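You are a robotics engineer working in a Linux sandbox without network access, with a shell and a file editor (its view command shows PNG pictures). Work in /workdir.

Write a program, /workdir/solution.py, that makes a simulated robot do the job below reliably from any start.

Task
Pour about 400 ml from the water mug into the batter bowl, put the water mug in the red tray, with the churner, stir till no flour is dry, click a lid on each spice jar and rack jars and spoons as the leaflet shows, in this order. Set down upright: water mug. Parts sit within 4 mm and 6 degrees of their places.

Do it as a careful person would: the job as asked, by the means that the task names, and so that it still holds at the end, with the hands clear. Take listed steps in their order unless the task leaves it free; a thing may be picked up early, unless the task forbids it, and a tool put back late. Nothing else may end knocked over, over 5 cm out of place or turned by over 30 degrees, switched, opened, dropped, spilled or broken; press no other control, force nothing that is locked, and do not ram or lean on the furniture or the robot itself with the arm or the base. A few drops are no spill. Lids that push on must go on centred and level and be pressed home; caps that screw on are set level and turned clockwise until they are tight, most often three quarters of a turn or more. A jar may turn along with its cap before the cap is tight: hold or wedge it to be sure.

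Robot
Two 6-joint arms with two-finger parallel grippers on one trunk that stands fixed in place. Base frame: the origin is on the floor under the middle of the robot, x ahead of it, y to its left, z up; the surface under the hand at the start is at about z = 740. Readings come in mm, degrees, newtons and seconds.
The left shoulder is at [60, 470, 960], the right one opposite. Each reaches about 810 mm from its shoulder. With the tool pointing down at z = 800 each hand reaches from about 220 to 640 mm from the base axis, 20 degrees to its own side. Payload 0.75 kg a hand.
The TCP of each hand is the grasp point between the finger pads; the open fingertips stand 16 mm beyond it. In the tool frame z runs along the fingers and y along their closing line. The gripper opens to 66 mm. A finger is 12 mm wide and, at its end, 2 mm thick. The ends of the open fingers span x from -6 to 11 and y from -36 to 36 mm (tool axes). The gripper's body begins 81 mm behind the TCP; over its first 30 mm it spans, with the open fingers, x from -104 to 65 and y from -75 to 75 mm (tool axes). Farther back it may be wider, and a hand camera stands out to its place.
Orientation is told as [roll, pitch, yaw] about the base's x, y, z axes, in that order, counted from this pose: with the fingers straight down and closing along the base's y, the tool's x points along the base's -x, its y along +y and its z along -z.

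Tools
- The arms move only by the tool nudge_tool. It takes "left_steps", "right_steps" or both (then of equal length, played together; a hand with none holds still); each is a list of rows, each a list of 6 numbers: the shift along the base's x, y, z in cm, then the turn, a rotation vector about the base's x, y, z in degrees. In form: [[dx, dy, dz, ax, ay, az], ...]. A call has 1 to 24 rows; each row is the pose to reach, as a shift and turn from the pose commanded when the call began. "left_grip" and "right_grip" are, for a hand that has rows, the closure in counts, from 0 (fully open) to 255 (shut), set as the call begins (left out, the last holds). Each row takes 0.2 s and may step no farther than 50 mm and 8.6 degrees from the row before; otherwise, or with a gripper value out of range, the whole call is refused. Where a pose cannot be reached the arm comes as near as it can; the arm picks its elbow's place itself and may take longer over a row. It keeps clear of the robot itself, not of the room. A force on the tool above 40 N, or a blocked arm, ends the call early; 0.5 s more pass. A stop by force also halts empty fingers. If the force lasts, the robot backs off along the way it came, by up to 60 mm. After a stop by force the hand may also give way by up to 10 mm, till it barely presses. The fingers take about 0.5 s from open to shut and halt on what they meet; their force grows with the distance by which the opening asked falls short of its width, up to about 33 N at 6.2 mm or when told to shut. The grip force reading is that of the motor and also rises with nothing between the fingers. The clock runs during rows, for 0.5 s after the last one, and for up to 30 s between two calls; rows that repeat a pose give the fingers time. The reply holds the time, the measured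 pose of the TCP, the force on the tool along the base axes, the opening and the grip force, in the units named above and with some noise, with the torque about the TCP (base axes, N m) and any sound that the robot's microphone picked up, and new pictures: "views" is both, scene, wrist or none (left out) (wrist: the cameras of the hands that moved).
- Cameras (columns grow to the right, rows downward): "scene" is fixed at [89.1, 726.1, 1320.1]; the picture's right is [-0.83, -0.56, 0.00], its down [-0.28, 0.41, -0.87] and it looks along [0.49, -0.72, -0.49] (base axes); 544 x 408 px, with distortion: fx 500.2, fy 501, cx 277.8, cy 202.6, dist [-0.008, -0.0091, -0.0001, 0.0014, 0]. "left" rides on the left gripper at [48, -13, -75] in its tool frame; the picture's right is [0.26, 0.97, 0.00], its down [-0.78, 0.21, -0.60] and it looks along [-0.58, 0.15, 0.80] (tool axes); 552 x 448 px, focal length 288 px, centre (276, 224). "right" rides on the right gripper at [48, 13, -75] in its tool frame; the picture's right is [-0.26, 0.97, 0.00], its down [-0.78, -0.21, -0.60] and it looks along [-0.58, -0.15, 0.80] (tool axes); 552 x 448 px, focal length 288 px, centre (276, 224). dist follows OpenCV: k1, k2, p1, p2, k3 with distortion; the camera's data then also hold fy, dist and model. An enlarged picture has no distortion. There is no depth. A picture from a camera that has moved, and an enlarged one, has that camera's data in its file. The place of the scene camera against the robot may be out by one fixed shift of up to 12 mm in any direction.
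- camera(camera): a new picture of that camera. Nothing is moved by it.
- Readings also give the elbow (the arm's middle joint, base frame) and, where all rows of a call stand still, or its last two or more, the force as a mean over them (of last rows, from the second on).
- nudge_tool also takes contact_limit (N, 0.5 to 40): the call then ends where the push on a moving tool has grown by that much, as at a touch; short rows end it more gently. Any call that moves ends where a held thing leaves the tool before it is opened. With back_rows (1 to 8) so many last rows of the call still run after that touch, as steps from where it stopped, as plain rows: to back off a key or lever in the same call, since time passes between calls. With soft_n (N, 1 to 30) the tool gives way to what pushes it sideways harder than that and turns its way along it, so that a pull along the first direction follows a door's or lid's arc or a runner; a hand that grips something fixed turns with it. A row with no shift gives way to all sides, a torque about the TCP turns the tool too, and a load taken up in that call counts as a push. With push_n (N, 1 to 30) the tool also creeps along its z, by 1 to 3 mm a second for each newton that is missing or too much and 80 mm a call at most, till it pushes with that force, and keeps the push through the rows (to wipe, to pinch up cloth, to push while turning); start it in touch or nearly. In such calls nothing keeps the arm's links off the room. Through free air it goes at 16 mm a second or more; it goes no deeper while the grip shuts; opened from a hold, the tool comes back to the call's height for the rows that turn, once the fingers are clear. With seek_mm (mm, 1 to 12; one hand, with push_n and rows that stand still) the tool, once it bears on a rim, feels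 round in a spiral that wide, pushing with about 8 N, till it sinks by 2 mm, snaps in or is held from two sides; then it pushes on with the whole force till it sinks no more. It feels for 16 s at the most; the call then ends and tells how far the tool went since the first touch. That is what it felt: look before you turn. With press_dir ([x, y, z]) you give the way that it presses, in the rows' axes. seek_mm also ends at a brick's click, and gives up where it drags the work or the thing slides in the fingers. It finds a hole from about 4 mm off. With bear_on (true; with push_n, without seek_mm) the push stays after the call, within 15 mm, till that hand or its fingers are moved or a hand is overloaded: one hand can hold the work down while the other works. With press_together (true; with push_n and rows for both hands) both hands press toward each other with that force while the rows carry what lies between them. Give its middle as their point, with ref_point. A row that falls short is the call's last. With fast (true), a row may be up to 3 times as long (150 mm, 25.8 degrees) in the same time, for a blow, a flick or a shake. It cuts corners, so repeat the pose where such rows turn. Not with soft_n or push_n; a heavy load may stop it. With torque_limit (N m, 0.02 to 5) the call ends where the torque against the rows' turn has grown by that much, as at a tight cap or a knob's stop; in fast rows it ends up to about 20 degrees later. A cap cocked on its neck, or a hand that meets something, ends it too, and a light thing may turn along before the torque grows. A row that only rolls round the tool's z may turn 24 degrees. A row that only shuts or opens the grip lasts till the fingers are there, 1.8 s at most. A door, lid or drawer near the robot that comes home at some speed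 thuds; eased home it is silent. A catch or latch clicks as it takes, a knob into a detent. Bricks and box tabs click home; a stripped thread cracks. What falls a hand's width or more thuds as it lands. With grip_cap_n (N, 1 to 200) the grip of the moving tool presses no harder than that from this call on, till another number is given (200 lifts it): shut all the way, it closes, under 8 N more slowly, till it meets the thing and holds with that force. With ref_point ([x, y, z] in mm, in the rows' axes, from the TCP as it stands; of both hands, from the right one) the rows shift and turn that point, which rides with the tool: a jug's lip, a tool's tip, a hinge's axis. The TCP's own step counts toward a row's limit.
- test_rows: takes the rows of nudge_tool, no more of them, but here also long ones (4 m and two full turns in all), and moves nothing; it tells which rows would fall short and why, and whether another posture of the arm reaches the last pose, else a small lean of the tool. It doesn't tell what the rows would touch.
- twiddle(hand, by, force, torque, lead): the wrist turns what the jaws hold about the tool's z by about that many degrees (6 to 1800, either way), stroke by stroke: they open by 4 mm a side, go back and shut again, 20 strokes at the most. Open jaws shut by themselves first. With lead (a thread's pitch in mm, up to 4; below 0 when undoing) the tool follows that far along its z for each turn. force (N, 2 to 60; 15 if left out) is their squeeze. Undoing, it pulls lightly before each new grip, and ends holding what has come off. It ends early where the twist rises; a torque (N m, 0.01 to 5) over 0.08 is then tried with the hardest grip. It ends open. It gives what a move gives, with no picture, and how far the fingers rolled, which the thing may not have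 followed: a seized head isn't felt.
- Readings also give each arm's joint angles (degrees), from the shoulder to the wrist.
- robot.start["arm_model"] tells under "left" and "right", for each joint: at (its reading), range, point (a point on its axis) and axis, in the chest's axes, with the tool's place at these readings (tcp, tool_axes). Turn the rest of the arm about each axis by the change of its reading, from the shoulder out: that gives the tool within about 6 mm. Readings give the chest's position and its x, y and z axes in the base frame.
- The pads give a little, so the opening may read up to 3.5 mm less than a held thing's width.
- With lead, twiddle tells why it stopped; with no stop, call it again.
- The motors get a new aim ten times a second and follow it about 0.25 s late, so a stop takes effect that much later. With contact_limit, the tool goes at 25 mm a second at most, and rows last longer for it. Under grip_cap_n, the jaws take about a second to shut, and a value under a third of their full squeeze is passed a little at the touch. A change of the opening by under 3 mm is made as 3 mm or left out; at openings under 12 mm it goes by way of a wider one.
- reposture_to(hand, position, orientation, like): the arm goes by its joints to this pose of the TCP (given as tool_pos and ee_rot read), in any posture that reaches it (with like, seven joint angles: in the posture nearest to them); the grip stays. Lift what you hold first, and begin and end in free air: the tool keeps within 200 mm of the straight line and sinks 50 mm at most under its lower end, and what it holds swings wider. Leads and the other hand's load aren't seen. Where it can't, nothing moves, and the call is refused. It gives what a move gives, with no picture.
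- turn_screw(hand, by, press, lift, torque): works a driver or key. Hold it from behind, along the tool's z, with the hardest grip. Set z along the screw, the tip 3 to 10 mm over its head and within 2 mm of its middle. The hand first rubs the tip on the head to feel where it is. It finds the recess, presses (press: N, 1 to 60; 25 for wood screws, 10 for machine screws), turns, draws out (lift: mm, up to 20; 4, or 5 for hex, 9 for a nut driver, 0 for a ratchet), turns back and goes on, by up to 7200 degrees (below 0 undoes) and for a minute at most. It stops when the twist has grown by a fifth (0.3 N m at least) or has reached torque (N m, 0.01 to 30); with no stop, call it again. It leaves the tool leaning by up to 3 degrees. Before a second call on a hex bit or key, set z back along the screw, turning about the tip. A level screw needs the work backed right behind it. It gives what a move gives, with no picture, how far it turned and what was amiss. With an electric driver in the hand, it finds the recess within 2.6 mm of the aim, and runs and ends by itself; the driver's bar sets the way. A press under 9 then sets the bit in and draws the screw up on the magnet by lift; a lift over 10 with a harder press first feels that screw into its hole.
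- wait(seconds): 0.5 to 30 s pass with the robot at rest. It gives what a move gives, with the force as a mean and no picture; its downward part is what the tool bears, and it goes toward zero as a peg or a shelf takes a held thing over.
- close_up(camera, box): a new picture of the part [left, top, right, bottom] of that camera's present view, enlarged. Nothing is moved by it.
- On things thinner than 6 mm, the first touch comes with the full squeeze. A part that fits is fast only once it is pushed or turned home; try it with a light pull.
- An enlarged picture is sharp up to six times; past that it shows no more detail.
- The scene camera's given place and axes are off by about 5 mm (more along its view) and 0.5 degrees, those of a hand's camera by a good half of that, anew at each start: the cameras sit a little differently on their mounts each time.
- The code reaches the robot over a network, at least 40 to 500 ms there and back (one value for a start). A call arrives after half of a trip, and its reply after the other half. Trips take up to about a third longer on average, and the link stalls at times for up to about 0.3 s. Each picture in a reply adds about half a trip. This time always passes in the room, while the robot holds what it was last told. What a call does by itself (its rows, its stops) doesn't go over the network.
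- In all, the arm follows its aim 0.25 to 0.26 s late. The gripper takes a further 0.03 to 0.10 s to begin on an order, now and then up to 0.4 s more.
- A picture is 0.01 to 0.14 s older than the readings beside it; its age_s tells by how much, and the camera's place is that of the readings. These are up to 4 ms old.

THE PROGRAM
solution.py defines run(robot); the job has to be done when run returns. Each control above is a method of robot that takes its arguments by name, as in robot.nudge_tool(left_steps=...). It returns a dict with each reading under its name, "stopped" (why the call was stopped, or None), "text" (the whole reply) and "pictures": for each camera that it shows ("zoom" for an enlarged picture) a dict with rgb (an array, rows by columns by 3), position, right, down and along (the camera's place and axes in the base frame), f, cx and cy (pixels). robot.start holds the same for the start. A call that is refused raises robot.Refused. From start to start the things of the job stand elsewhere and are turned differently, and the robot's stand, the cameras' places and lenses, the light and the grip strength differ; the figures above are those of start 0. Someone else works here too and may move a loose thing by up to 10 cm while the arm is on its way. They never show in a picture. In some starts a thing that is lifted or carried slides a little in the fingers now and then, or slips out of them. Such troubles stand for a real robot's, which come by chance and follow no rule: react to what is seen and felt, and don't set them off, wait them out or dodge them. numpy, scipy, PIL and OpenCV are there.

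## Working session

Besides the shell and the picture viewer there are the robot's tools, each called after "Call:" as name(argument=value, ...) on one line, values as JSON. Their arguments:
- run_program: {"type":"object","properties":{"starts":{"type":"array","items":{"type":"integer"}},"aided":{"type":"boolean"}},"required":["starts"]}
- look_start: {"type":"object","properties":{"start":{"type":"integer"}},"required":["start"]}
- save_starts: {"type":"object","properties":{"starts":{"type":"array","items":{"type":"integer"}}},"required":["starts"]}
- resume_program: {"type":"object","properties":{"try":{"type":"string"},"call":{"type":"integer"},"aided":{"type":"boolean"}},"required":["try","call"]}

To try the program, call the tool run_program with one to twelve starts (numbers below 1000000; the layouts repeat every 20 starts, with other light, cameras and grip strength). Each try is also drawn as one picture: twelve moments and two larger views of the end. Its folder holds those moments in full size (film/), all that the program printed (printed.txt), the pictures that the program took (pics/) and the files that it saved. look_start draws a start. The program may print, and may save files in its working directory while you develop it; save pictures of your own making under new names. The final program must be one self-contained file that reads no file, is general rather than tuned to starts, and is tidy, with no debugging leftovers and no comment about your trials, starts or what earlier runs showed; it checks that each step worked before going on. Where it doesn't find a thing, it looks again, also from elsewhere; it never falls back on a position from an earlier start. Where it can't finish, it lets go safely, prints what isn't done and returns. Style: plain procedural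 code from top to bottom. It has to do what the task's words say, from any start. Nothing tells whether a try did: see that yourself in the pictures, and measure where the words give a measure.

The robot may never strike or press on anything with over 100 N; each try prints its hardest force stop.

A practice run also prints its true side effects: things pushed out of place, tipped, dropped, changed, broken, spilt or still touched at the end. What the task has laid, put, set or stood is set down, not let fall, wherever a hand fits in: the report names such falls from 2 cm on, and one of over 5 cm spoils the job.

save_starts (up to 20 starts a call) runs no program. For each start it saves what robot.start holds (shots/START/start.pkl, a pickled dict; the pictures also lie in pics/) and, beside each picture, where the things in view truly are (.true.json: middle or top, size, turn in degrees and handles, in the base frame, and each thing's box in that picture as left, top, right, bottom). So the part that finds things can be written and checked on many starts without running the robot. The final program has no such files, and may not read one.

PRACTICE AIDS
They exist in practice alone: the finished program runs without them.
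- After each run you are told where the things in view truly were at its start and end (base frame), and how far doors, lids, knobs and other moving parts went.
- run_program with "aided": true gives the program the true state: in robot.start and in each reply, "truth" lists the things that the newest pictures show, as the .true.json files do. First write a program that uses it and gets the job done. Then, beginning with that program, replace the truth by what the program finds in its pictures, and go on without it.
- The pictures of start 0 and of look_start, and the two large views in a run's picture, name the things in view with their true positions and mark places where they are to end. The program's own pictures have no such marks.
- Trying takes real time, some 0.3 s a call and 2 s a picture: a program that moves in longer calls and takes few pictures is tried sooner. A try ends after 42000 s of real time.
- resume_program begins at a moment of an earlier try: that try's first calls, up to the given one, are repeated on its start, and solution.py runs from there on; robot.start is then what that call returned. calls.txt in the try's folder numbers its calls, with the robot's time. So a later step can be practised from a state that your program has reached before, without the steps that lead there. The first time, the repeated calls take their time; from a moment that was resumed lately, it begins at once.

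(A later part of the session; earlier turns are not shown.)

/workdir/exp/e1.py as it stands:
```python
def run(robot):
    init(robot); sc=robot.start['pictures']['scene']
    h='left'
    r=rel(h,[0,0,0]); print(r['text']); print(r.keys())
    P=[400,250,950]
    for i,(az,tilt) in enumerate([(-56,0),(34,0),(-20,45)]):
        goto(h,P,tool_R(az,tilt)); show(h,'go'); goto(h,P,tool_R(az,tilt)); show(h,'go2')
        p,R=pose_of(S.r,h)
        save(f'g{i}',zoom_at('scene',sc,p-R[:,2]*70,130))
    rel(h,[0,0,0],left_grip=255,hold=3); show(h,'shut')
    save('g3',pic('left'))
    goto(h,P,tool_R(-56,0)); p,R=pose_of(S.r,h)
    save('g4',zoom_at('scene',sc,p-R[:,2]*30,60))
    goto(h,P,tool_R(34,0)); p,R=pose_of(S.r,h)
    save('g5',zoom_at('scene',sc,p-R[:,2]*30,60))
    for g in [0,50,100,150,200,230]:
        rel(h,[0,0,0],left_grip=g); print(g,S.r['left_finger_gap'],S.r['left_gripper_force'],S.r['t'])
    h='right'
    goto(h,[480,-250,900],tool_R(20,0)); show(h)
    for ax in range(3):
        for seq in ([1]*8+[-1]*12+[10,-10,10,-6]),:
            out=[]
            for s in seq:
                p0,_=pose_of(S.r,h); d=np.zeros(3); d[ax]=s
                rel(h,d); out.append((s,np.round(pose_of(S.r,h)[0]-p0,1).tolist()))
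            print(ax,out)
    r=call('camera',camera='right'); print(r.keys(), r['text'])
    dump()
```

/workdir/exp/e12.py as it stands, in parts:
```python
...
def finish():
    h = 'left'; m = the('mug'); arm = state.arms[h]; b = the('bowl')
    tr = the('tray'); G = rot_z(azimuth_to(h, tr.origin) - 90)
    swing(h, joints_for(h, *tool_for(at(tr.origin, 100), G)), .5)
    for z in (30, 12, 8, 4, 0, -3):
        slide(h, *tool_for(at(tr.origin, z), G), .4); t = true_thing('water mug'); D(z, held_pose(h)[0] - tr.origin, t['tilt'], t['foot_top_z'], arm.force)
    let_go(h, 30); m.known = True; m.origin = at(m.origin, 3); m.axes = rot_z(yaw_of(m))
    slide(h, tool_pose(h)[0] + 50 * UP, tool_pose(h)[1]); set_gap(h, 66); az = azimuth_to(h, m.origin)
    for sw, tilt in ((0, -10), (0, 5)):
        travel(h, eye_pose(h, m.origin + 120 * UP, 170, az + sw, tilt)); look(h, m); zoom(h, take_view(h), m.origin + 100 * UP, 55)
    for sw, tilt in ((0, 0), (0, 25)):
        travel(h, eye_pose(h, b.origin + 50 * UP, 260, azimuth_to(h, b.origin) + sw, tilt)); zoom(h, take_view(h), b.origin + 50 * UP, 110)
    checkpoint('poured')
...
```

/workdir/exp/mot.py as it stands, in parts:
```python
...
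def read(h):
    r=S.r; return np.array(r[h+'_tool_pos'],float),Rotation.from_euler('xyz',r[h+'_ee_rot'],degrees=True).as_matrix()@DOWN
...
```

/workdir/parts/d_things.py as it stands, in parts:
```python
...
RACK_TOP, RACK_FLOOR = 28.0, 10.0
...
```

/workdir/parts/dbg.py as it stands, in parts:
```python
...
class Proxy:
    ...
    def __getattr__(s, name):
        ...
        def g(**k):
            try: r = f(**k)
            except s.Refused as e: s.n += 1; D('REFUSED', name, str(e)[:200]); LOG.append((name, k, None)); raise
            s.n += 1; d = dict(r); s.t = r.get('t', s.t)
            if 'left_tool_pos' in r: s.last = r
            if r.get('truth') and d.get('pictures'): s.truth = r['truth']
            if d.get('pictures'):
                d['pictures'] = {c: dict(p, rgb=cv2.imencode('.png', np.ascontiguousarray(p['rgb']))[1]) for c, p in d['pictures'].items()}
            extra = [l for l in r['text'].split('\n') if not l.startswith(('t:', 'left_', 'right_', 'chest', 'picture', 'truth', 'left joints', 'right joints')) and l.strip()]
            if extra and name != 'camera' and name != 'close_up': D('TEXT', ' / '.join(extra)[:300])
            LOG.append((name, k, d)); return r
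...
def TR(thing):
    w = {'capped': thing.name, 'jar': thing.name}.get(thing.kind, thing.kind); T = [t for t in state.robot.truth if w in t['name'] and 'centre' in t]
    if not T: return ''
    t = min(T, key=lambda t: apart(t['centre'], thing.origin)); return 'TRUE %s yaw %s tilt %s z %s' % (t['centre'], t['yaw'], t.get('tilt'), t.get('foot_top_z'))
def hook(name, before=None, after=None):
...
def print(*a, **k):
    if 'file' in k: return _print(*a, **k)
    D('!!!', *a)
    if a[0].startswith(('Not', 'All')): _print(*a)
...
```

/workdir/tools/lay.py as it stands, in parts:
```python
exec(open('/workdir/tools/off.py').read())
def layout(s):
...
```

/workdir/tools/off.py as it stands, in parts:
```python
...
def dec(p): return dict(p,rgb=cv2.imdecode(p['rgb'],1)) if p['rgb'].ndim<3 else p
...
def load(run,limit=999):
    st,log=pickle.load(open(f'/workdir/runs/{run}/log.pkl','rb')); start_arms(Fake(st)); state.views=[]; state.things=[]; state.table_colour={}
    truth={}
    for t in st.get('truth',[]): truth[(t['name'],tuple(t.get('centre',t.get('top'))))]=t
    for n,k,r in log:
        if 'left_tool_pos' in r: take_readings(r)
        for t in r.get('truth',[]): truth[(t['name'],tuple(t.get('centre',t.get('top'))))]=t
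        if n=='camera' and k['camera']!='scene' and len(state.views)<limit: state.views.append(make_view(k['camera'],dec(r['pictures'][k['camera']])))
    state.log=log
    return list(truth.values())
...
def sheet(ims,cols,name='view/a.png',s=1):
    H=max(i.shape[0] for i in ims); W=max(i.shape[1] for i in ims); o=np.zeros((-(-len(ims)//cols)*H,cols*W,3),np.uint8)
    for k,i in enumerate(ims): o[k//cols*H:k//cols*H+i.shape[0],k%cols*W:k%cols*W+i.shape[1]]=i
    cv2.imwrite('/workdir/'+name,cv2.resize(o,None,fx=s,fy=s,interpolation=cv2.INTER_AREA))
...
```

```bash
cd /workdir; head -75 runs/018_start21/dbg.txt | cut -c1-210
```

```text
[2] ===== find the things sim 2.2 cpu 0.4
[55] SURVEY [] [array([-0.6,  0.2,  0.3,  3.7,  0.5, -0.6]), array([ 0.1,  0.1, -0.1, -0.9,  0. , -1.3])]
[55] ===== pour the water sim 148.6 cpu 33.9
[58]   sight mug match 0.94 shown 0.74 [1.6 1.1 0.4] [-0. -0. -3.] d 290.2
[59]   level 103.0 0.255 445.5
[61]   sight mug match 0.90 shown 0.70 [-0.3  0.2  0.4] [-0.  -0.   0.7] d 286.1
[62]   level 105.0 0.258 454.7
[62] GRIP mug l tilt30 sw-5 c0.0 r433
[65]   sight mug match 0.73 shown 0.86 [-0.1 -0.7 -0.1] [-0.  -0.  -0.9] d 312.8
[65]   seen mug [470.1 332.2] -160.6 TRUE [452.0, 331.0, 805.0] yaw -158.0 tilt 0 z [740.0, 869.0]
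[68]   sight mug match 0.81 shown 0.60 [ 1.7 -0.2  1. ] [-0.   0.  -0.7] d 211.1
[74]   gap 4.8 off [ 3.  -3.1 -0.4] [-3.1  1.9  3.5]
[80]   rim 2.6 [ 4. -2.  0.]
[80]   seen bowl [584.   55.5] 0.0 TRUE [584.0, 63.0, 780.0] yaw -93.0 tilt 0 z [740.0, 821.0]
[82] tip 450.1 34.5 100.0 [51.7 49.3 37.4 -8.  62.5  8.5] [-1.3 -1.1 -0.6 -0.   0.1]
[83] TRUE [507.0, -14.0, 893.0] yaw -175.0 tilt 9 z [822.0, 963.0]
[85] TEXT stops so far: 1, the hardest at 40 N / stopped in row 12 (left hand): the force on the tool passed its limit at 40 N (the readings are from after the stop); the commanded pose is now the measured one
[85] !!! While trying to pour the water: the left arm was stopped: stopped in row 12 (left hand): the force on the tool passed its limit at 40 N (the readings are from after the stop); the commanded pose is now
[86] TEXT stops so far: 1, the hardest at 40 N
[86] PUT mug l tilt30 sw-7 c0.0 r432
[87] TEXT stops so far: 2, the hardest at 40 N / stopped in row 7 (left hand): the force on the tool passed its limit at 40 N (the readings are from after the stop); the commanded pose is now the measured one
[87] !!! While trying to pour the water: the left arm was stopped: stopped in row 7 (left hand): the force on the tool passed its limit at 40 N (the readings are from after the stop); the commanded pose is now 
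[87] PUT mug l tilt30 sw-7 c0.0 r432
[88] TEXT stops so far: 3, the hardest at 40 N / stopped in row 6 (left hand): the force on the tool passed its limit at 40 N (the readings are from after the stop); the commanded pose is now the measured one
[88] !!! While trying to pour the water: the left arm was stopped: stopped in row 6 (left hand): the force on the tool passed its limit at 40 N (the readings are from after the stop); the commanded pose is now 
[89] TEXT stops so far: 3, the hardest at 40 N
[89] PUT mug l tilt30 sw-7 c0.0 r432
[90] TEXT stops so far: 3, the hardest at 40 N
[91] TEXT stops so far: 4, the hardest at 40 N / stopped in row 6 (left hand): the force on the tool passed its limit at 40 N (the readings are from after the stop); the commanded pose is now the measured one
[91] !!! While trying to pour the water: the left arm was stopped: stopped in row 6 (left hand): the force on the tool passed its limit at 40 N (the readings are from after the stop); the commanded pose is now 
[91] PUT mug l tilt30 sw-7 c0.0 r432
[92] TEXT stops so far: 4, the hardest at 40 N
[93] TEXT stops so far: 5, the hardest at 40 N / stopped in row 5 (left hand): the force on the tool passed its limit at 40 N (the readings are from after the stop); the commanded pose is now the measured one
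[93] !!! While trying to pour the water: the left arm was stopped: stopped in row 5 (left hand): the force on the tool passed its limit at 40 N (the readings are from after the stop); the commanded pose is now 
[93] ===== stir the batter sim 258.8 cpu 35.5
[94] TEXT stops so far: 5, the hardest at 40 N
[94] PUT mug l tilt30 sw-7 c0.0 r432
[95] TEXT stops so far: 6, the hardest at 40 N / stopped in row 5 (left hand): the force on the tool passed its limit at 40 N (the readings are from after the stop); the commanded pose is now the measured one
[95] !!! While trying to stir the batter: the left arm was stopped: stopped in row 5 (left hand): the force on the tool passed its limit at 40 N (the readings are from after the stop); the commanded pose is now
[95] PUT mug l tilt30 sw-7 c0.0 r432
[96] TEXT stops so far: 7, the hardest at 40 N / stopped in row 5 (left hand): the force on the tool passed its limit at 40 N (the readings are from after the stop); the commanded pose is now the measured one
[96] !!! While trying to stir the batter: the left arm was stopped: stopped in row 5 (left hand): the force on the tool passed its limit at 40 N (the readings are from after the stop); the commanded pose is now
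[97] TEXT stops so far: 7, the hardest at 40 N
[97] PUT mug l tilt30 sw-7 c0.0 r432
[98] TEXT stops so far: 8, the hardest at 40 N / stopped in row 6 (left hand): the force on the tool passed its limit at 40 N (the readings are from after the stop); the commanded pose is now the measured one
[98] !!! While trying to stir the batter: the left arm was stopped: stopped in row 6 (left hand): the force on the tool passed its limit at 40 N (the readings are from after the stop); the commanded pose is now
[98] PUT mug l tilt30 sw-7 c0.0 r432
[99] TEXT stops so far: 9, the hardest at 40 N / stopped in row 4 (left hand): the force on the tool passed its limit at 40 N (the readings are from after the stop); the commanded pose is now the measured one
[99] !!! While trying to stir the batter: the left arm was stopped: stopped in row 4 (left hand): the force on the tool passed its limit at 40 N (the readings are from after the stop); the commanded pose is now
[99] PUT mug l tilt30 sw-7 c0.0 r432
[100] TEXT stops so far: 9, the hardest at 40 N
[101] TEXT stops so far: 10, the hardest at 40 N / stopped in row 4 (left hand): the force on the tool passed its limit at 40 N (the readings are from after the stop); the commanded pose is now the measured one
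[101] !!! While trying to stir the batter: the left arm was stopped: stopped in row 4 (left hand): the force on the tool passed its limit at 40 N (the readings are from after the stop); the commanded pose is no
[101] ===== close the chilli jar sim 274.9 cpu 35.7
[102] TEXT stops so far: 10, the hardest at 40 N
[102] PUT mug l tilt30 sw-7 c0.0 r432
[103] TEXT stops so far: 11, the hardest at 40 N / stopped in row 5 (left hand): the force on the tool passed its limit at 40 N (the readings are from after the stop); the commanded pose is now the measured one
[103] !!! While trying to close the chilli jar: the left arm was stopped: stopped in row 5 (left hand): the force on the tool passed its limit at 40 N (the readings are from after the stop); the commanded pose 
[103] PUT mug l tilt30 sw-7 c0.0 r432
[104] TEXT stops so far: 12, the hardest at 40 N / stopped in row 5 (left hand): the force on the tool passed its limit at 40 N (the readings are from after the stop); the commanded pose is now the measured one
[104] !!! While trying to close the chilli jar: the left arm was stopped: stopped in row 5 (left hand): the force on the tool passed its limit at 40 N (the readings are from after the stop); the commanded pose 
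[104] PUT mug l tilt30 sw-7 c0.0 r432
[105] TEXT stops so far: 13, the hardest at 40 N / stopped in row 5 (left hand): the force on the tool passed its limit at 40 N (the readings are from after the stop); the commanded pose is now the measured one
[105] !!! While trying to close the chilli jar: the left arm was stopped: stopped in row 5 (left hand): the force on the tool passed its limit at 40 N (the readings are from after the stop); the commanded pose 
[106] TEXT stops so far: 13, the hardest at 40 N
[106] PUT mug l tilt30 sw-7 c0.0 r432
[107] TEXT stops so far: 14, the hardest at 40 N / stopped in row 5 (left hand): the force on the tool passed its limit at 40 N (the readings are from after the stop); the commanded pose is now the measured one
[107] !!! While trying to close the chilli jar: the left arm was stopped: stopped in row 5 (left hand): the force on the tool passed its limit at 40 N (the readings are from after the stop); the commanded pose 
[107] PUT mug l tilt30 sw-7 c0.0 r432
[108] TEXT stops so far: 15, the hardest at 40 N / stopped in row 5 (left hand): the force on the tool passed its limit at 40 N (the readings are from after the stop); the commanded pose is now the measured one
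[108] !!! While trying to close the chilli jar: the left arm was stopped: stopped in row 5 (left hand): the force on the tool passed its limit at 40 N (the readings are from after the stop); the commanded pose 
[108] ===== close the turmeric jar sim 288.7 cpu 35.8
[109] TEXT stops so far: 15, the hardest at 40 N
[109] PUT mug l tilt30 sw-7 c0.0 r432
[110] TEXT stops so far: 16, the hardest at 40 N / stopped in row 5 (left hand): the force on the tool passed its limit at 40 N (the readings are from after the stop); the commanded pose is now the measured one
```

```bash
cd /workdir; head -60 runs/018_start20/dbg.txt | cut -c1-210; grep -a '!!!' runs/018_start20/dbg.txt | cut -c1-200
```

```text
[2] ===== find the things sim 2.1 cpu 0.4
[55] SURVEY [] [array([ 0.9, -0.5,  0. , -1.9, -3.2, -2.8]), array([-0.1,  0.1, -0.3, -0.6,  1.6, -0.2])]
[55] ===== pour the water sim 123.9 cpu 33.9
[58]   sight mug match 0.81 shown 1.00 [0.4 0.9 0.7] [ 0.  -0.  -3.3] d 292.7
[59]   level 105.0 0.205 454.7
[61]   sight mug match 0.84 shown 1.00 [-0.5  0.   0.8] [ 0.  -0.   0.4] d 290.7
[62]   level 104.5 0.200 452.4
[62] GRIP mug l tilt51 sw3 c0.9 r533
[65]   sight mug match 0.67 shown 1.00 [-0.1 -0.7 -0.2] [-0.  0. -0.] d 339.7
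[65]   seen mug [552.5 264.3] 106.0 TRUE [539.0, 286.0, 805.0] yaw 109.0 tilt 0 z [740.0, 869.0]
[69]   sight mug match 0.70 shown 0.63 [ 1.   0.9 -0.3] [-0.  -0.  -2.2] d 188.0
[77]   gap 8.7 off [ 2.7 11.8  1.4] [-1.4  0.4 17.8]
[80] TEXT left hand out of reach, approached as far as the arm can: row 5 (row 5: joint 6 at its end (1 is at the shoulder); short by 9.0 mm and 1.0 degrees)
[83] TEXT left hand out of reach, approached as far as the arm can: row 1 (row 1: the arm can't take that pose from this posture; short by 18.0 mm and 1.0 degrees)
[84] TEXT left hand out of reach, approached as far as the arm can: row 1 (row 1: the arm can't take that pose from this posture; short by 5.0 mm and 0.0 degrees)
[86] TEXT left hand out of reach, approached as far as the arm can: row 1 (row 1: the arm can't take that pose from this posture; short by 38.0 mm and 6.0 degrees)
[90]   rim 0.8 [  7. -12.   0.]
[91] TEXT stops so far: 1, the hardest at 43 N / stopped in row 6 (left hand): the force on the tool passed its limit at 43 N (the readings are from after the stop); the commanded pose is now the measured one
[91] !!! While trying to pour the water: the left arm was stopped: stopped in row 6 (left hand): the force on the tool passed its limit at 43 N (the readings are from after the stop); the commanded pose is now 
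[92] TEXT stops so far: 1, the hardest at 43 N
[92] PUT mug l tilt51 sw3 c0.9 r533
[93] TEXT stops so far: 1, the hardest at 43 N
[94] TEXT stops so far: 1, the hardest at 43 N
[95] TEXT stops so far: 1, the hardest at 43 N
[96] TEXT stops so far: 1, the hardest at 43 N
[97] TEXT stops so far: 1, the hardest at 43 N
[98] TEXT stops so far: 1, the hardest at 43 N
[99] TEXT stops so far: 1, the hardest at 43 N
[100] TEXT stops so far: 1, the hardest at 43 N
[101] TEXT stops so far: 1, the hardest at 43 N
[102] TEXT stops so far: 1, the hardest at 43 N
[103] TEXT stops so far: 1, the hardest at 43 N
[104] TEXT stops so far: 1, the hardest at 43 N
[105] TEXT stops so far: 1, the hardest at 43 N
[106] TEXT stops so far: 1, the hardest at 43 N
[107] TEXT stops so far: 1, the hardest at 43 N
[107]   lower 9 -2 [ 8.5  5.7  8.3 -1.9 -1.1] -> [ 0.1 -6.3  7.   0.9  0.6] [-1.2  1.6  6.4]
[108] TEXT stops so far: 1, the hardest at 43 N
[109] TEXT stops so far: 1, the hardest at 43 N
[110] TEXT stops so far: 1, the hardest at 43 N
[111] TEXT stops so far: 1, the hardest at 43 N
[112] TEXT stops so far: 1, the hardest at 43 N
[113] TEXT stops so far: 1, the hardest at 43 N
[113]   sight mug match 0.24 shown 0.98 [-3.4 -8.3  0.1] [ 0.  -0.   7.6] d 294.2
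[113] !!! While trying to pour the water: the mug is not where it was.
[114] TEXT stops so far: 1, the hardest at 43 N
[115] TEXT left hand out of reach, approached as far as the arm can: row 16 (row 16: the arm is stretched; short by 4.0 mm and 2.0 degrees) / stops so far: 1, the hardest at 43 N
[116] TEXT stops so far: 1, the hardest at 43 N
[117] TEXT stops so far: 1, the hardest at 43 N
[118] TEXT stops so far: 1, the hardest at 43 N
[119] TEXT stops so far: 1, the hardest at 43 N
[120] TEXT stops so far: 1, the hardest at 43 N
[121] TEXT stops so far: 1, the hardest at 43 N
[122] TEXT stops so far: 1, the hardest at 43 N
[123] TEXT stops so far: 1, the hardest at 43 N
[123] FIND 3 []
[124] TEXT stops so far: 1, the hardest at 43 N
[125] TEXT stops so far: 1, the hardest at 43 N
[126] TEXT stops so far: 1, the hardest at 43 N
[127] TEXT stops so far: 1, the hardest at 43 N
[91] !!! While trying to pour the water: the left arm was stopped: stopped in row 6 (left hand): the force on the tool passed its limit at 43 N (the readings are from after the stop); the commanded po
[113] !!! While trying to pour the water: the mug is not where it was.
[153] !!! While trying to pour the water: the bowl is not where it was.
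[190] !!! While trying to pour the water: the mug is not where it was.
[230] !!! While trying to pour the water: the bowl is not where it was.
[875] !!! While trying to rack spoon 1: the rack is not where it was.
[957] !!! While trying to rack spoon 1: the rack has not been found.
[958] !!! While trying to rack spoon 1: the rack has not been found.
[959] !!! While trying to rack spoon 1: the rack has not been found.
[959] !!! While trying to rack spoon 1: the rack has not been found.
[959] !!! While trying to rack spoon 1: the rack has not been found.
[959] !!! While trying to rack spoon 2: the rack has not been found.
[959] !!! While trying to rack spoon 2: the rack has not been found.
[959] !!! While trying to rack spoon 2: the rack has not been found.
[959] !!! While trying to rack spoon 2: the rack has not been found.
[959] !!! While trying to rack spoon 2: the rack has not been found.
[959] !!! While trying to rack spoon 2: the rack has not been found.
[963] !!! Not done: pour the water; rack spoon 1; rack spoon 2.
```

View /workdir/runs/018_start21/film.png

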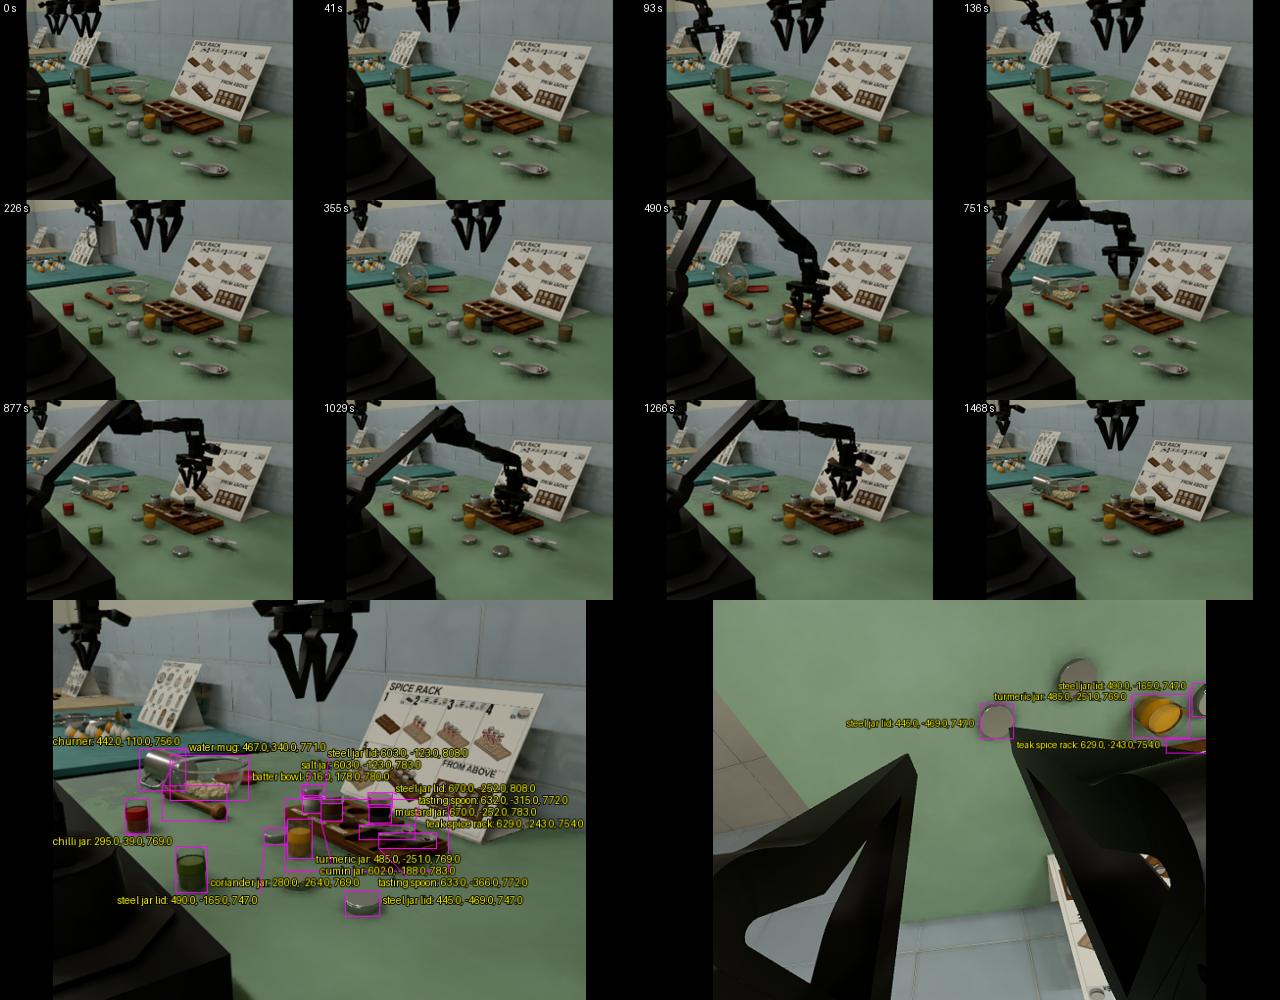

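```bash
cd /workdir; ls -la --time-style=full-iso runs/018_start2*/{ck_2.pkl,ck_55.pkl,log.pkl} | cut -c24-; sed -i "s/'left joints', 'right joints'))/'left joints', 'right joints', 'stops so far'))/" parts/dbg.py; cat > tools/log.sh <<'E'
#!/bin/bash
# log.sh RUN from to
grep -av 'TEXT stops so far: [0-9]*, the hardest at [0-9]* N$' /workdir/runs/$1/dbg.txt | awk -F'[][]' -v a=$2 -v b=$3 '$2>=a && $2<=b' | sed 's/  */ /g; s/\[ /[/g; s/ \]/]/g' | cut -c1-${4:-170}
E
chmod +x tools/log.sh; grep -a '=====' runs/018_start20/dbg.txt; tools/log.sh 018_start20 230 345
```

```text
t  1490632 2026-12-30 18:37:43.370190709 +0000 runs/018_start20/ck_2.pkl
t  1557751 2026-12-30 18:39:17.364611027 +0000 runs/018_start20/ck_55.pkl
t 65344968 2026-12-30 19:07:58.372424205 +0000 runs/018_start20/log.pkl
t  1490632 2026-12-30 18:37:43.196713270 +0000 runs/018_start21/ck_2.pkl
t  1557751 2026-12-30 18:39:26.379828720 +0000 runs/018_start21/ck_55.pkl
t 47260904 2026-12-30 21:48:35.060776419 +0000 runs/018_start21/log.pkl
[2] ===== find the things sim 2.1 cpu 0.4
[55] ===== pour the water sim 123.9 cpu 33.9
[230] ===== stir the batter sim 427.8 cpu 42.9
[305] ===== close the turmeric jar sim 552.0 cpu 45.6
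[389] ===== close the salt jar sim 651.3 cpu 46.3
[426] ===== close the chilli jar sim 712.7 cpu 47.1
[454] ===== close the coriander jar sim 751.7 cpu 47.8
[480] ===== close the mustard jar sim 788.9 cpu 48.5
[533] ===== close the cumin jar sim 858.4 cpu 49.3
[563] ===== draw the rack near sim 902.2 cpu 49.9
[606] ===== rack the turmeric jar sim 965.8 cpu 50.5
[662] ===== rack the chilli jar sim 1033.2 cpu 51.1
[699] ===== rack the mustard jar sim 1083.8 cpu 51.7
[735] ===== rack the salt jar sim 1128.8 cpu 52.4
[769] ===== rack the cumin jar sim 1174.7 cpu 52.9
[799] ===== rack the coriander jar sim 1215.1 cpu 53.5
[835] ===== rack spoon 1 sim 1262.3 cpu 54.0
[959] ===== rack spoon 2 sim 1503.1 cpu 57.9
[959] ===== take the hands away sim 1503.1 cpu 57.9
[230] rim 0.0 [-18. -18. 0.]
[230] !!! While trying to pour the water: the bowl is not where it was.
[230] ===== stir the batter sim 427.8 cpu 42.9
[230] PUT mug l tilt45 sw-2 c0.9 r573
[241] lower 9 -2 [0.2 0.2 14.3 0.1 -0.] -> [-2.2 0.2 8. 0.4 0.8] [-0.2 -1.1 2.]
[253] rim 4.3 [0. -14. 0.]
[253] FIND 3 []
[253] GRIP churner l tilt0 sw-50 c0.1 r518
[257] sight churner match 0.91 shown 0.61 [-1.3 -0.1 0.3] [-0. 0. -0.7] d 183.6
[257] seen churner [462. 141.4] 89.2 TRUE [455.0, 146.0, 756.0] yaw -1.0 tilt 90 z [740.0, 771.0]
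[261] sight churner match 1.00 shown 0.45 [0.6 0.4 0.8] [0. 0. 0.] d 130.8
[264] gap 13.1 off [-0.1 0.3 -0.8] [-5.4 5. 2.9]
[269] rim 4.1 [2. -1. 0.]
[269] seen bowl [651. 82.] 0.0 TRUE [643.0, 87.0, 780.0] yaw -95.0 tilt 0 z [740.0, 821.0]
[275] PUT churner l tilt0 sw-51 c0.1 r519
[289] lower 9 -2 [0.4 0.7 14.4 -0.1 0.] -> [-0.6 0.9 -0. 0.1 -0.1] [-3.5 3.1 7.3]
[293] sight churner match 1.00 shown 0.61 [-0.5 -2.2 0.1] [0. 0. -0.5] d 187.0
[293] seen churner [463.6 140.4] 88.9 TRUE [456.0, 145.0, 756.0] yaw 0.0 tilt 90 z [740.0, 771.0]
[299] rim 5.9 [0. -1. 0.]
[304] rim 5.2 [0. 2. 0.]
[305] dry 0.4695
[305] ===== close the turmeric jar sim 552.0 cpu 45.6
[305] GRIP lid 6 l tilt35 sw0 c0.0 r390
[309] sight lid 6 match 0.93 shown 1.00 [2. -0.6 -0.1] [-0. 0. 0.] d 183.2
[309] seen lid 6 [385.2 249.3] -1.4 TRUE [376.0, 252.0, 747.0] yaw 15.0 tilt 0 z [740.0, 755.0]
[313] sight lid 6 match 0.93 shown 1.00 [-1.3 -1.5 0.2] [-0. -0. 0.] d 137.8
[319] gap 46.9 off [2.4 -0. -0.6] [-1.8 0.3 3.4]
[324] sight turmeric match 1.00 shown 1.00 [-0.5 -0.5 -0.2] [0. -0. -0.] d 220.7
[324] seen turmeric [463.7 -84.1] -4.9 TRUE [459.0, -82.0, 769.0] yaw -33.0 tilt 0 z [740.0, 798.0]
[324] PUT lid 6 l tilt35 sw0 c0.0 r686
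[329] lower 11.5 1.5 [-0.5 0. 14.8 0.1 -0.1] -> [3.7 -4.6 15.7 -1.2 1.5] [-0.9 1.8 1.5]
[334] lower 11.5 1.5 [0.1 0.2 15.2 -0.1 0.1] -> [2.6 -2.9 9.9 -0.9 1.8] [-6.6 9.3 3.8]
[343] lower 11.5 1.5 [0.5 0.2 16.6 -0.2 0.2] -> [2.1 -0.7 8.3 -0.7 1.6] [-1. 0.5 7.9]
```

```bash
cd /workdir; tools/log.sh 018_start20 545 880 150
```

```text
[545] sight lid 1 match 0.89 shown 0.63 [1.6 -0.4 0.4] [-0. -0. -0.] d 106.7
[549] sight cumin match 1.00 shown 1.00 [-0.5 0.2 0.2] [0. 0. 0.] d 251.6
[549] seen cumin [464.2 -320.2] -1.5 TRUE [461.0, -318.0, 769.0] yaw 82.0 tilt 0 z [740.0, 798.0]
[550] sight lid 1 match 0.95 shown 0.63 [0.3 0.3 0.5] [-0. -1. -0.] d 107.0
[550] PUT lid 1 r tilt0 sw0 c0.0 r431
[556] lower 11.5 1.5 [-0.2 0.6 17.4 -0. -0.1] -> [-0.4 -0.4 2. 0.1 -0.1] [0.4 0. 2.6]
[558] lower -1.5 -2 [-0.4 -0.4 2. 0.1 -0.1] -> [0.7 -0.5 0.5 -0.2 -0.1] [-0.2 0. 7.5]
[559] bear 7 65.9 [1.4 -0.8 14.2] 46.9
[560] TEXT heard: snap / stops so far: 1, the hardest at 43 N
[560] bear 13 65.1 [0.4 -0.8 17.4] 46.9
[561] bear 0 65.0 [-0.5 -0.2 7.7] 46.9
[563] ===== draw the rack near sim 902.2 cpu 49.9
[563] GRIP salt r tilt0 sw0 c0.0 r579
[566] sight salt match 1.00 shown 1.00 [0.5 0.2 -1.1] [-0. 0. 2.] d 229.2
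[566] seen salt [552.2 -163.] 8.7 TRUE [547.0, -161.0, 769.0] yaw -137.0 tilt 0 z [740.0, 798.0]
[568] sight salt match 1.00 shown 1.00 [0.6 0.1 -1.2] [-0. 0. -0.] d 178.4
[568] sight salt match 1.00 shown 1.00 [0.6 0.1 -1.2] [-0. 0. 0.1] d 178.4
[573] gap 46.2 off [0.7 0.1 -1.] [11.8 8.2 -1.1]
[575] sight salt match 0.88 shown 0.57 [0.7 -0.8 -0.] [-0. 0. -0.] d 143.1
[575] PUT salt r tilt0 sw0 c0.0 r473
[584] lower 9 -2 [0.4 0.8 14.8 0.2 -0.] -> [-0.8 -0. -0. 0.2 0.] [-3.2 -0.5 7.8]
[586] GRIP rack r tilt31 sw-26 c0.8 r696
[589] sight rack match 0.92 shown 0.52 [-0.1 0.2 0.6] [0. -0. 0.3] d 207.8
[589] seen rack [692.6 -179.3] -92.1 TRUE [688.0, -176.0, 754.0] yaw -92.0 tilt 0 z [740.0, 768.0]
[592] sight rack match 0.95 shown 0.61 [-0.6 0.2 0.2] [-0. -0. -0.] d 165.4
[600] gap 23.7 off [4.7 0.1 3.1] [-2.4 1. 18.2]
[606] sight rack match 1.00 shown 0.53 [1.6 -2.8 -0.] [-0. 0. 0.] d 200.4
[606] seen rack [653.3 -199.3] -85.4 TRUE [649.0, -196.0, 754.0] yaw -85.0 tilt 0 z [740.0, 768.0]
[606] ===== rack the turmeric jar sim 965.8 cpu 50.5
[606] GRIP turmeric r tilt49 sw0 c0.0 r559
[610] sight turmeric match 0.97 shown 1.00 [0.3 1.1 -0.4] [-0. -0. 0.] d 215.4
[610] seen turmeric [462.3 -79.9] -1.4 TRUE [457.0, -78.0, 769.0] yaw -32.0 tilt 0 z [740.0, 798.0]
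[613] sight turmeric match 0.80 shown 1.00 [0.1 -0.2 -0.1] [0. -0. -0.] d 146.5
[621] gap 46.7 off [1.7 0. 0.4] [3.2 3.5 -0.2]
[626] sight rack match 1.00 shown 0.22 [-0.1 0.1 -0.1] [0. -0. 0.] d 199.1
[626] seen rack [653.3 -199.2] -85.4 TRUE [649.0, -196.0, 754.0] yaw -85.0 tilt 0 z [740.0, 768.0]
[626] PUT turmeric r tilt49 sw0 c0.7 r736
[636] lower 19.0 9.0 [0.4 -0.5 23.6 -0.1 0.] -> [2.2 1. 24.1 -0.5 -0.1] [-10.2 -7.5 1.8]
[643] lower 19.0 9.0 [-0.4 -0.2 21.4 0.1 -0.1] -> [1.9 0.5 17.1 -0.6 0.] [-9.7 -6.3 4.9]
[653] lower 19.0 9.0 [-1. 0.1 20.8 0.1 -0.3] -> [1.7 -1.5 12.7 -0.4 -0.] [-2.4 -1.9 1.6]
[657] lower 6.0 -2 [1.7 -1.5 12.7 -0.4 -0.] -> [0.4 -1.5 4. -0. -0.] [-9.5 -7.1 4.5]
[662] sight turmeric match 0.93 shown 1.00 [1.9 -0.7 1.7] [-0. -0. -4.1] d 210.3
[662] seen turmeric [687.1 -75.9] 43.1 TRUE [679.0, -74.0, 783.0] yaw -44.0 tilt 0 z [754.0, 812.0]
[662] ===== rack the chilli jar sim 1033.2 cpu 51.1
[662] GRIP chilli r tilt42 sw0 c0.0 r383
[665] sight chilli match 0.93 shown 1.00 [-0.3 -0.1 -0.2] [0. -0. 0.] d 216.1
[665] seen chilli [318.2 -186.2] -24.0 TRUE [314.0, -185.0, 769.0] yaw -128.0 tilt 0 z [740.0, 798.0]
[669] sight chilli match 0.93 shown 1.00 [-0. -0.6 0.2] [-0. -0. 0.] d 158.3
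[672] gap 46.5 off [0.3 0.1 -0.4] [-0.8 -3.2 1.4]
[677] sight rack match 0.94 shown 0.38 [-0.7 0.8 -0.6] [-0. -0. 0.2] d 194.5
[677] seen rack [653.5 -199.3] -85.3 TRUE [649.0, -196.0, 754.0] yaw -85.0 tilt 0 z [740.0, 768.0]
[678] sight chilli match 0.75 shown 0.53 [0.6 -0.6 0.4] [0. -0.3 -0.] d 122.1
[678] PUT chilli r tilt42 sw8 c0.2 r709
[691] lower 19.0 9.0 [-0.1 0.2 22.7 0. -0.2] -> [1. -1. 12. -0.2 0.2] [0.8 0.9 1.8]
[695] lower 6.0 -2 [1. -1. 12. -0.2 0.2] -> [4.3 0.2 5.1 -1. -0.2] [-1.1 -0.6 3.5]
[699] sight chilli match 1.00 shown 1.00 [-1.7 -0.3 1.5] [-0. -0. -4.4] d 217.7
[699] seen chilli [691.8 -139.5] 32.1 TRUE [684.0, -138.0, 783.0] yaw -140.0 tilt 0 z [754.0, 812.0]
[699] ===== rack the mustard jar sim 1083.8 cpu 51.7
[699] GRIP mustard r tilt28 sw0 c0.0 r518
[702] sight mustard match 1.00 shown 1.00 [-0.6 -0.9 0.2] [0. -0. 0.] d 215.2
[702] seen mustard [549. -299.6] -46.2 TRUE [545.0, -297.0, 769.0] yaw -46.0 tilt 0 z [740.0, 798.0]
[705] sight mustard match 0.93 shown 1.00 [-0.2 -0.3 0.3] [0. 0. -0.] d 164.7
[707] gap 46.2 off [0.1 -0.1 -1.] [-5.3 -0.8 2.6]
[709] sight mustard match 0.69 shown 0.53 [-0.1 -0.7 0.3] [-0. -0. 0.] d 130.3
[712] sight rack match 0.85 shown 0.42 [-0.1 0.6 -0.4] [-0. -0. 0.1] d 209.6
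[712] seen rack [653.8 -199.6] -85.4 TRUE [649.0, -196.0, 754.0] yaw -85.0 tilt 0 z [740.0, 768.0]
[713] sight mustard match 0.50 shown 0.53 [-0. 0.1 -0.6] [0. 0. 0.] d 130.4
[713] PUT mustard r tilt28 sw8 c1.6 r687
[719] lower 19.0 9.0 [0.3 -0.1 23.1 -0.3 0.1] -> [2.4 1. 17.6 -0.5 -0.2] [-12.2 -4.7 5.2]
[727] lower 19.0 9.0 [0. -0.2 24.7 0. -0.] -> [-0.9 -0.5 9.3 0.2 0.1] [-15.5 -5.7 1.1]
[730] lower 6.0 -2 [-0.9 -0.5 9.3 0.2 0.1] -> [1.9 -0.7 5.4 -0.5 -0.] [-7. -3.7 4.1]
[735] sight mustard match 1.00 shown 1.00 [-1.7 0.8 1.5] [-0. -0. 4.5] d 215.5
[735] seen mustard [696.9 -203.9] 33.9 TRUE [690.0, -202.0, 783.0] yaw -35.0 tilt 0 z [754.0, 812.0]
[735] ===== rack the salt jar sim 1128.8 cpu 52.4
[735] GRIP salt r tilt28 sw0 c0.4 r472
[739] sight salt match 0.90 shown 1.00 [-0.5 0.9 -0.3] [-0. -0. 0.] d 212.2
[739] seen salt [528.5 -414.6] 7.4 TRUE [525.0, -412.0, 769.0] yaw -163.0 tilt 0 z [740.0, 798.0]
[742] sight salt match 0.93 shown 1.00 [-0.3 0.2 -0.1] [0. -0. -0.] d 163.8
[746] gap 46.5 off [0.8 0.1 -0.3] [-4.1 -1.1 3.]
[748] sight salt match 0.71 shown 0.57 [1.3 -0.4 -0.1] [0. 0. -0.] d 130.9
[752] sight rack match 0.93 shown 0.48 [-0.1 -0. 0.1] [-0. -0. -0.1] d 254.3
[752] seen rack [653.5 -199.4] -85.5 TRUE [649.0, -196.0, 754.0] yaw -85.0 tilt 0 z [740.0, 768.0]
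[753] sight salt match 0.76 shown 0.57 [-0.4 -0.2 0.3] [-0. 0.1 -0.] d 132.5
[753] PUT salt r tilt28 sw0 c0.0 r677
[761] lower 19.0 9.0 [0.5 0.2 23.4 0. -0.] -> [-0.6 -0.1 9.5 0.2 -0.1] [-4.4 -2.7 2.3]
[765] lower 6.0 -2 [-0.6 -0.1 9.5 0.2 -0.1] -> [2. -0.3 3.9 -0.6 0.] [2.5 0.8 5.2]
[769] sight salt match 0.97 shown 1.00 [0.1 -0.2 1.4] [-0. -0. -4.1] d 216.8
[769] seen salt [619. -81.6] 31.2 TRUE [612.0, -80.0, 783.0] yaw -135.0 tilt 0 z [754.0, 812.0]
[769] ===== rack the cumin jar sim 1174.7 cpu 52.9
[769] GRIP cumin r tilt20 sw0 c0.0 r431
[773] sight cumin match 1.00 shown 1.00 [-0.5 -0.5 -0.6] [0. -0. -0.3] d 215.5
[773] seen cumin [463.5 -321.1] -5.8 TRUE [460.0, -319.0, 769.0] yaw 82.0 tilt 0 z [740.0, 798.0]
[776] sight cumin match 0.97 shown 1.00 [0.2 0.1 -0.5] [0. -0. -0.] d 168.7
[776] sight cumin match 0.97 shown 1.00 [0.2 0.1 -0.5] [0. -0. 0.] d 168.7
[778] gap 46.7 off [2.3 -0.1 -1.1] [-2.8 -2. 0.7]
[780] sight cumin match 0.88 shown 0.53 [1.8 -0.6 0.1] [0. -0. 0.] d 134.0
[783] sight rack match 0.93 shown 0.43 [-0.2 0.1 -0.2] [-0. -0. -0.1] d 239.4
[783] seen rack [653.5 -199.4] -85.5 TRUE [649.0, -196.0, 754.0] yaw -85.0 tilt 0 z [740.0, 768.0]
[784] sight cumin match 0.38 shown 0.53 [1.7 0.5 3.2] [-0. -4.1 -0.] d 134.7
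[784] PUT cumin r tilt20 sw8 c0.0 r647
[791] lower 19.0 9.0 [0.4 0.1 24.2 -0. -0.3] -> [0. -0.5 10.3 -0.1 0.3] [-1.9 -0.5 2.6]
[795] lower 6.0 -2 [0. -0.5 10.3 -0.1 0.3] -> [2.8 -0.5 3.2 -0.6 0.2] [-11.9 -7.1 5.3]
[799] sight cumin match 0.83 shown 1.00 [-0.5 0.1 1.3] [0. -0. 4.5] d 220.2
[799] seen cumin [623.8 -145.5] 41.7 TRUE [617.0, -144.0, 783.0] yaw 100.0 tilt 0 z [754.0, 812.0]
[799] ===== rack the coriander jar sim 1215.1 cpu 53.5
[799] GRIP coriander r tilt10 sw0 c0.0 r371
[802] sight coriander match 0.97 shown 1.00 [0. 0.4 -0.6] [0. 0. 0.2] d 224.5
[802] seen coriander [377.2 -277.3] 20.4 TRUE [373.0, -276.0, 769.0] yaw 88.0 tilt 0 z [740.0, 798.0]
[804] sight coriander match 0.97 shown 1.00 [0.7 -0.1 -0.7] [0. 0. 0.] d 171.0
[804] sight coriander match 0.97 shown 1.00 [0.7 -0.1 -0.7] [0. 0. -0.] d 171.0
[808] gap 46.7 off [-0.7 0.2 0.6] [4.5 2.2 -0.3]
[810] sight coriander match 0.94 shown 0.60 [-0.7 -0.4 0.] [0. -0. 0.] d 141.0
[813] sight rack match 0.83 shown 0.51 [-0.3 0.3 -0.2] [-0. -0. 0.] d 346.0
[813] seen rack [653.6 -199.5] -85.4 TRUE [649.0, -196.0, 754.0] yaw -85.0 tilt 0 z [740.0, 768.0]
[814] sight coriander match 0.56 shown 0.60 [-0.8 -0.5 0.4] [0. -0.1 0.] d 141.0
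[814] PUT coriander r tilt10 sw16 c0.8 r622
[826] lower 19.0 9.0 [1.9 -0.3 26.9 -0.3 0.2] -> [0.8 0.1 9.4 -0.3 -0.1] [2.5 0.5 1.5]
[830] lower 6.0 -2 [0.8 0.1 9.4 -0.3 -0.1] -> [2.3 -0.2 3.3 -0.7 -0.] [-13.7 -6.8 3.5]
[835] sight coriander match 0.73 shown 1.00 [-0. -0.2 1.3] [0. -0. -4.1] d 224.0
[835] seen coriander [629. -209.2] 39.1 TRUE [623.0, -207.0, 783.0] yaw 98.0 tilt 0 z [754.0, 812.0]
[835] ===== rack spoon 1 sim 1262.3 cpu 54.0
[835] GRIP spoon 1 r tilt12 sw79 c0.6 r627
[839] sight spoon 1 match 1.00 shown 0.82 [0.9 -0.1 0.4] [0. 0. -1.1] d 197.6
[839] seen spoon 1 [687.4 -486.] -103.3 TRUE [684.0, -482.0, 758.0] yaw -104.0 tilt 1 z [739.0, 776.0]
[842] sight spoon 1 match 0.97 shown 0.80 [0.1 0. 0.] [-0. -0. 0.] d 152.0
[846] gap 16.6 off [1.1 0.1 0.] [-11.7 0.1 1.]
[848] sight spoon 1 match 0.91 shown 0.25 [0.2 1.2 0.3] [1.4 -1.2 -5.1] d 119.8
[848] PUT spoon 1 r tilt12 sw0 c0.1 r528
[857] lower 9 -2 [0.8 -0.1 13.8 0.2 0.3] -> [0.2 0.7 -1.6 -0.1 -0.1] [-6. 0.4 4.4]
[859] GRIP spoon 1 r tilt10 sw0 c0.0 r528
[863] sight spoon 1 match 0.97 shown 0.82 [-4.3 -6.9 0.7] [0. 0. -7.4] d 200.6
[863] seen spoon 1 [585.4 -559.7] 162.2 TRUE [583.0, -557.0, 758.0] yaw 162.0 tilt 1 z [740.0, 776.0]
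[866] sight spoon 1 match 1.00 shown 0.80 [0.1 -0.3 0.5] [0. 0. 0.5] d 151.5
[868] gap 18.4 off [2.2 -0.1 0.2] [-1.7 0.1 1.]
[870] sight spoon 1 match 0.92 shown 0.27 [1.5 1.2 1.] [-1. -2.5 -2.6] d 119.9
[873] sight rack match 0.43 shown 0.59 [-1. -0. -0.1] [0. 0. 0.3] d 248.0
[875] sight rack match 0.24 shown 0.60 [-0.3 -0.1 0.1] [0. -0. 0.] d 315.7
[875] !!! While trying to rack spoon 1: the rack is not where it was.
```

```bash
cd /workdir
cat > /tmp/c.py <<'E'
exec(open('/workdir/tools/off.py').read())
ims=[]
for run,a,b in (('018_start20',66,84),('018_start21',68,86)):
    st,log=pickle.load(open(f'/workdir/runs/{run}/log.pkl','rb'))
    for i in range(a,b):
        n,k,r=log[i]
        if 'left_tool_pos' in r: print(i+1,len(k['left_steps']),np.array(r['left_joint angles'])[[0,1,3,4,5,6]],r['left_tool_pos'],r['left_wrist_force'],r['left_finger_gap'],[ (t['tilt'],t['foot_top_z']) for t in r.get('truth',[]) if t['name']=='water mug' and r.get('pictures')])
        for h,p in (r.get('pictures') or {}).items():
            im=cv2.resize(dec(p)['rgb'][...,::-1],(552,448)); cv2.putText(im,str(i+1),(10,30),0,1,(0,0,255),2); ims.append(im)
sheet(ims[:6],3,s=.8)
E
python /tmp/c.py | sed 's/  */ /g'
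```

```text
67 3 [ 16.7 16.2 113.2 -59.8 2. 63.8] [564.1, 325.0, 911.6] [0.5, -1.5, 0.8] 29.9 []
68 4 [ 16.2 20.2 114.6 -27.1 -2.7 29. ] [558.5, 320.9, 875.2] [0.5, -1.3, 1.5] 29.9 []
69 1 [ 16.2 20.2 114.7 -24.3 -2.8 27.7] [558.3, 321.2, 874.8] [1.0, -2.0, 2.4] 29.9 [(0, [740.0, 869.0])]
70 4 [ 16.4 22.9 114.9 -13.7 -6.3 17.7] [559.5, 317.8, 857.9] [1.5, -1.0, 6.4] 30.1 []
71 2 [ 16.6 23.1 115. -10. -6.9 14.4] [559.8, 316.6, 857.3] [2.9, -1.5, 8.3] 29.9 []
72 2 [ 16.5 23.2 115. -14. -6.9 18.7] [559.1, 316.1, 856.1] [-1.4, -0.5, 11.0] 29.9 []
73 2 [ 16.7 23.2 115. -10.7 -6.7 15.8] [559.0, 315.9, 856.1] [0.3, -0.1, 12.8] 29.9 []
74 2 [ 16.7 23.1 115. -10.4 -6.7 15.5] [559.0, 316.1, 856.2] [1.8, -1.3, 14.6] 29.9 []
75 2 [ 16.7 23.1 115.1 -10.6 -6.8 15.7] [559.0, 316.0, 856.2] [0.4, 0.4, 14.6] 29.9 []
76 2 [ 16.7 23.2 115.1 -9.7 -6.8 15.4] [559.1, 316.1, 856.0] [0.3, 0.6, 16.8] 29.9 []
77 4 [ 17.3 23.2 115.1 -10.3 -6.6 15.5] [556.7, 311.1, 855.5] [-1.4, 0.4, 17.8] 8.7 []
78 5 [ 17.4 19.7 115.1 -32.6 -0.4 37.2] [549.0, 316.3, 871.1] [3.1, 1.5, -8.9] 4.4 []
79 3 [ 17.9 19.6 115.2 -36.8 -0.4 40.4] [547.1, 311.8, 871.2] [2.3, 2.3, -7.8] 4.4 []
80 24 [ 18.2 20.3 114.1 -37.2 1.1 39.5] [550.0, 311.3, 869.4] [-5.9, 3.0, -1.9] 4.4 []
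81 2 [ 18.6 20.2 113.7 -23.8 1.7 26.5] [549.2, 307.5, 870.1] [-2.9, 2.2, -4.9] 4.4 []
82 3 [ 19.1 20.2 113.1 11.7 3.7 -9.5] [545.0, 299.4, 869.7] [-4.1, 0.7, -7.8] 4.4 []
83 24 [ 18.8 20.5 114. 34.8 1.7 -32.3] [545.1, 301.0, 866.5] [0.2, 2.2, 0.7] 4.4 []
84 5 [ 18.7 20.5 114.1 39.9 1.6 -36.6] [545.1, 301.6, 866.1] [3.1, -1.0, -1.5] 4.4 []
69 4 [ 24.3 9.8 124.4 1.5 15.3 -6.3] [448.1, 293.1, 864.6] [1.2, -1.0, 2.2] 30.0 []
70 2 [ 24.3 9.9 124.5 1.5 15.2 -6.5] [447.5, 293.4, 863.5] [-1.3, 0.1, 3.1] 30.0 []
71 2 [ 24.4 9.9 124.5 -0.8 14.6 -3.7] [449.5, 294.1, 864.1] [0.9, -0.3, 1.9] 30.0 []
72 2 [ 24.5 9.9 124.7 -0.4 15.2 -4.3] [446.2, 294.2, 861.9] [1.3, -1.5, 2.1] 30.0 []
73 2 [ 24.4 9.9 124.6 0.5 14.8 -4.7] [448.0, 293.3, 863.5] [-3.8, 1.0, 1.7] 30.0 []
74 4 [ 24.1 9.9 124.4 0. 14.6 -5.6] [450.7, 295.1, 864.5] [-3.1, 1.9, 3.5] 4.8 []
75 5 [ 24.3 6.2 122.3 -0.5 21.8 -4.5] [447.6, 295.8, 891.0] [1.2, -1.0, -11.4] 4.2 []
76 4 [ 25. 5.9 122.3 -4.5 21.9 2. ] [448.2, 295.1, 893.7] [3.7, -0.9, -10.4] 4.2 []
77 24 [44.5 23.7 67.1 -4.7 58.9 2.1] [480.6, 76.5, 1035.0] [-6.6, 7.8, -9.9] 3.8 []
78 13 [51.7 30.2 45.4 -4.5 73.8 1.4] [440.3, 12.8, 1092.6] [-4.5, 6.4, -8.8] 3.8 []
79 1 [51.7 30.2 45.4 -4.5 73.8 1.4] [440.3, 12.7, 1092.6] [-5.0, 5.8, -8.8] 3.8 [(9, [958.0, 1099.0])]
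81 17 [50.7 49.1 37.6 -4.3 62.2 1.3] [493.3, -38.8, 958.2] [-4.0, 5.3, -5.5] 3.8 []
82 5 [51.6 49.5 37.1 -8.3 62.8 9. ] [495.0, -37.9, 957.6] [1.1, -2.0, -2.6] 3.8 []
83 1 [51.6 49.5 37.1 -8.3 62.7 9. ] [494.9, -37.9, 957.2] [2.1, -1.8, -3.4] 3.8 [(9, [822.0, 963.0])]
84 6 [50.7 48.9 39. -4.7 61.6 1.4] [493.1, -37.0, 952.1] [3.9, -4.7, -5.3] 3.6 []
85 24 [43.9 44. 52.9 -4.4 58.2 1.2] [525.1, 39.9, 918.4] [-6.5, 6.4, -5.5] 3.8 []
86 6 [43.9 43.9 44.4 -4.2 65.9 1.2] [528.6, 37.3, 964.7] [5.3, -4.8, -10.1] 3.6 []
```

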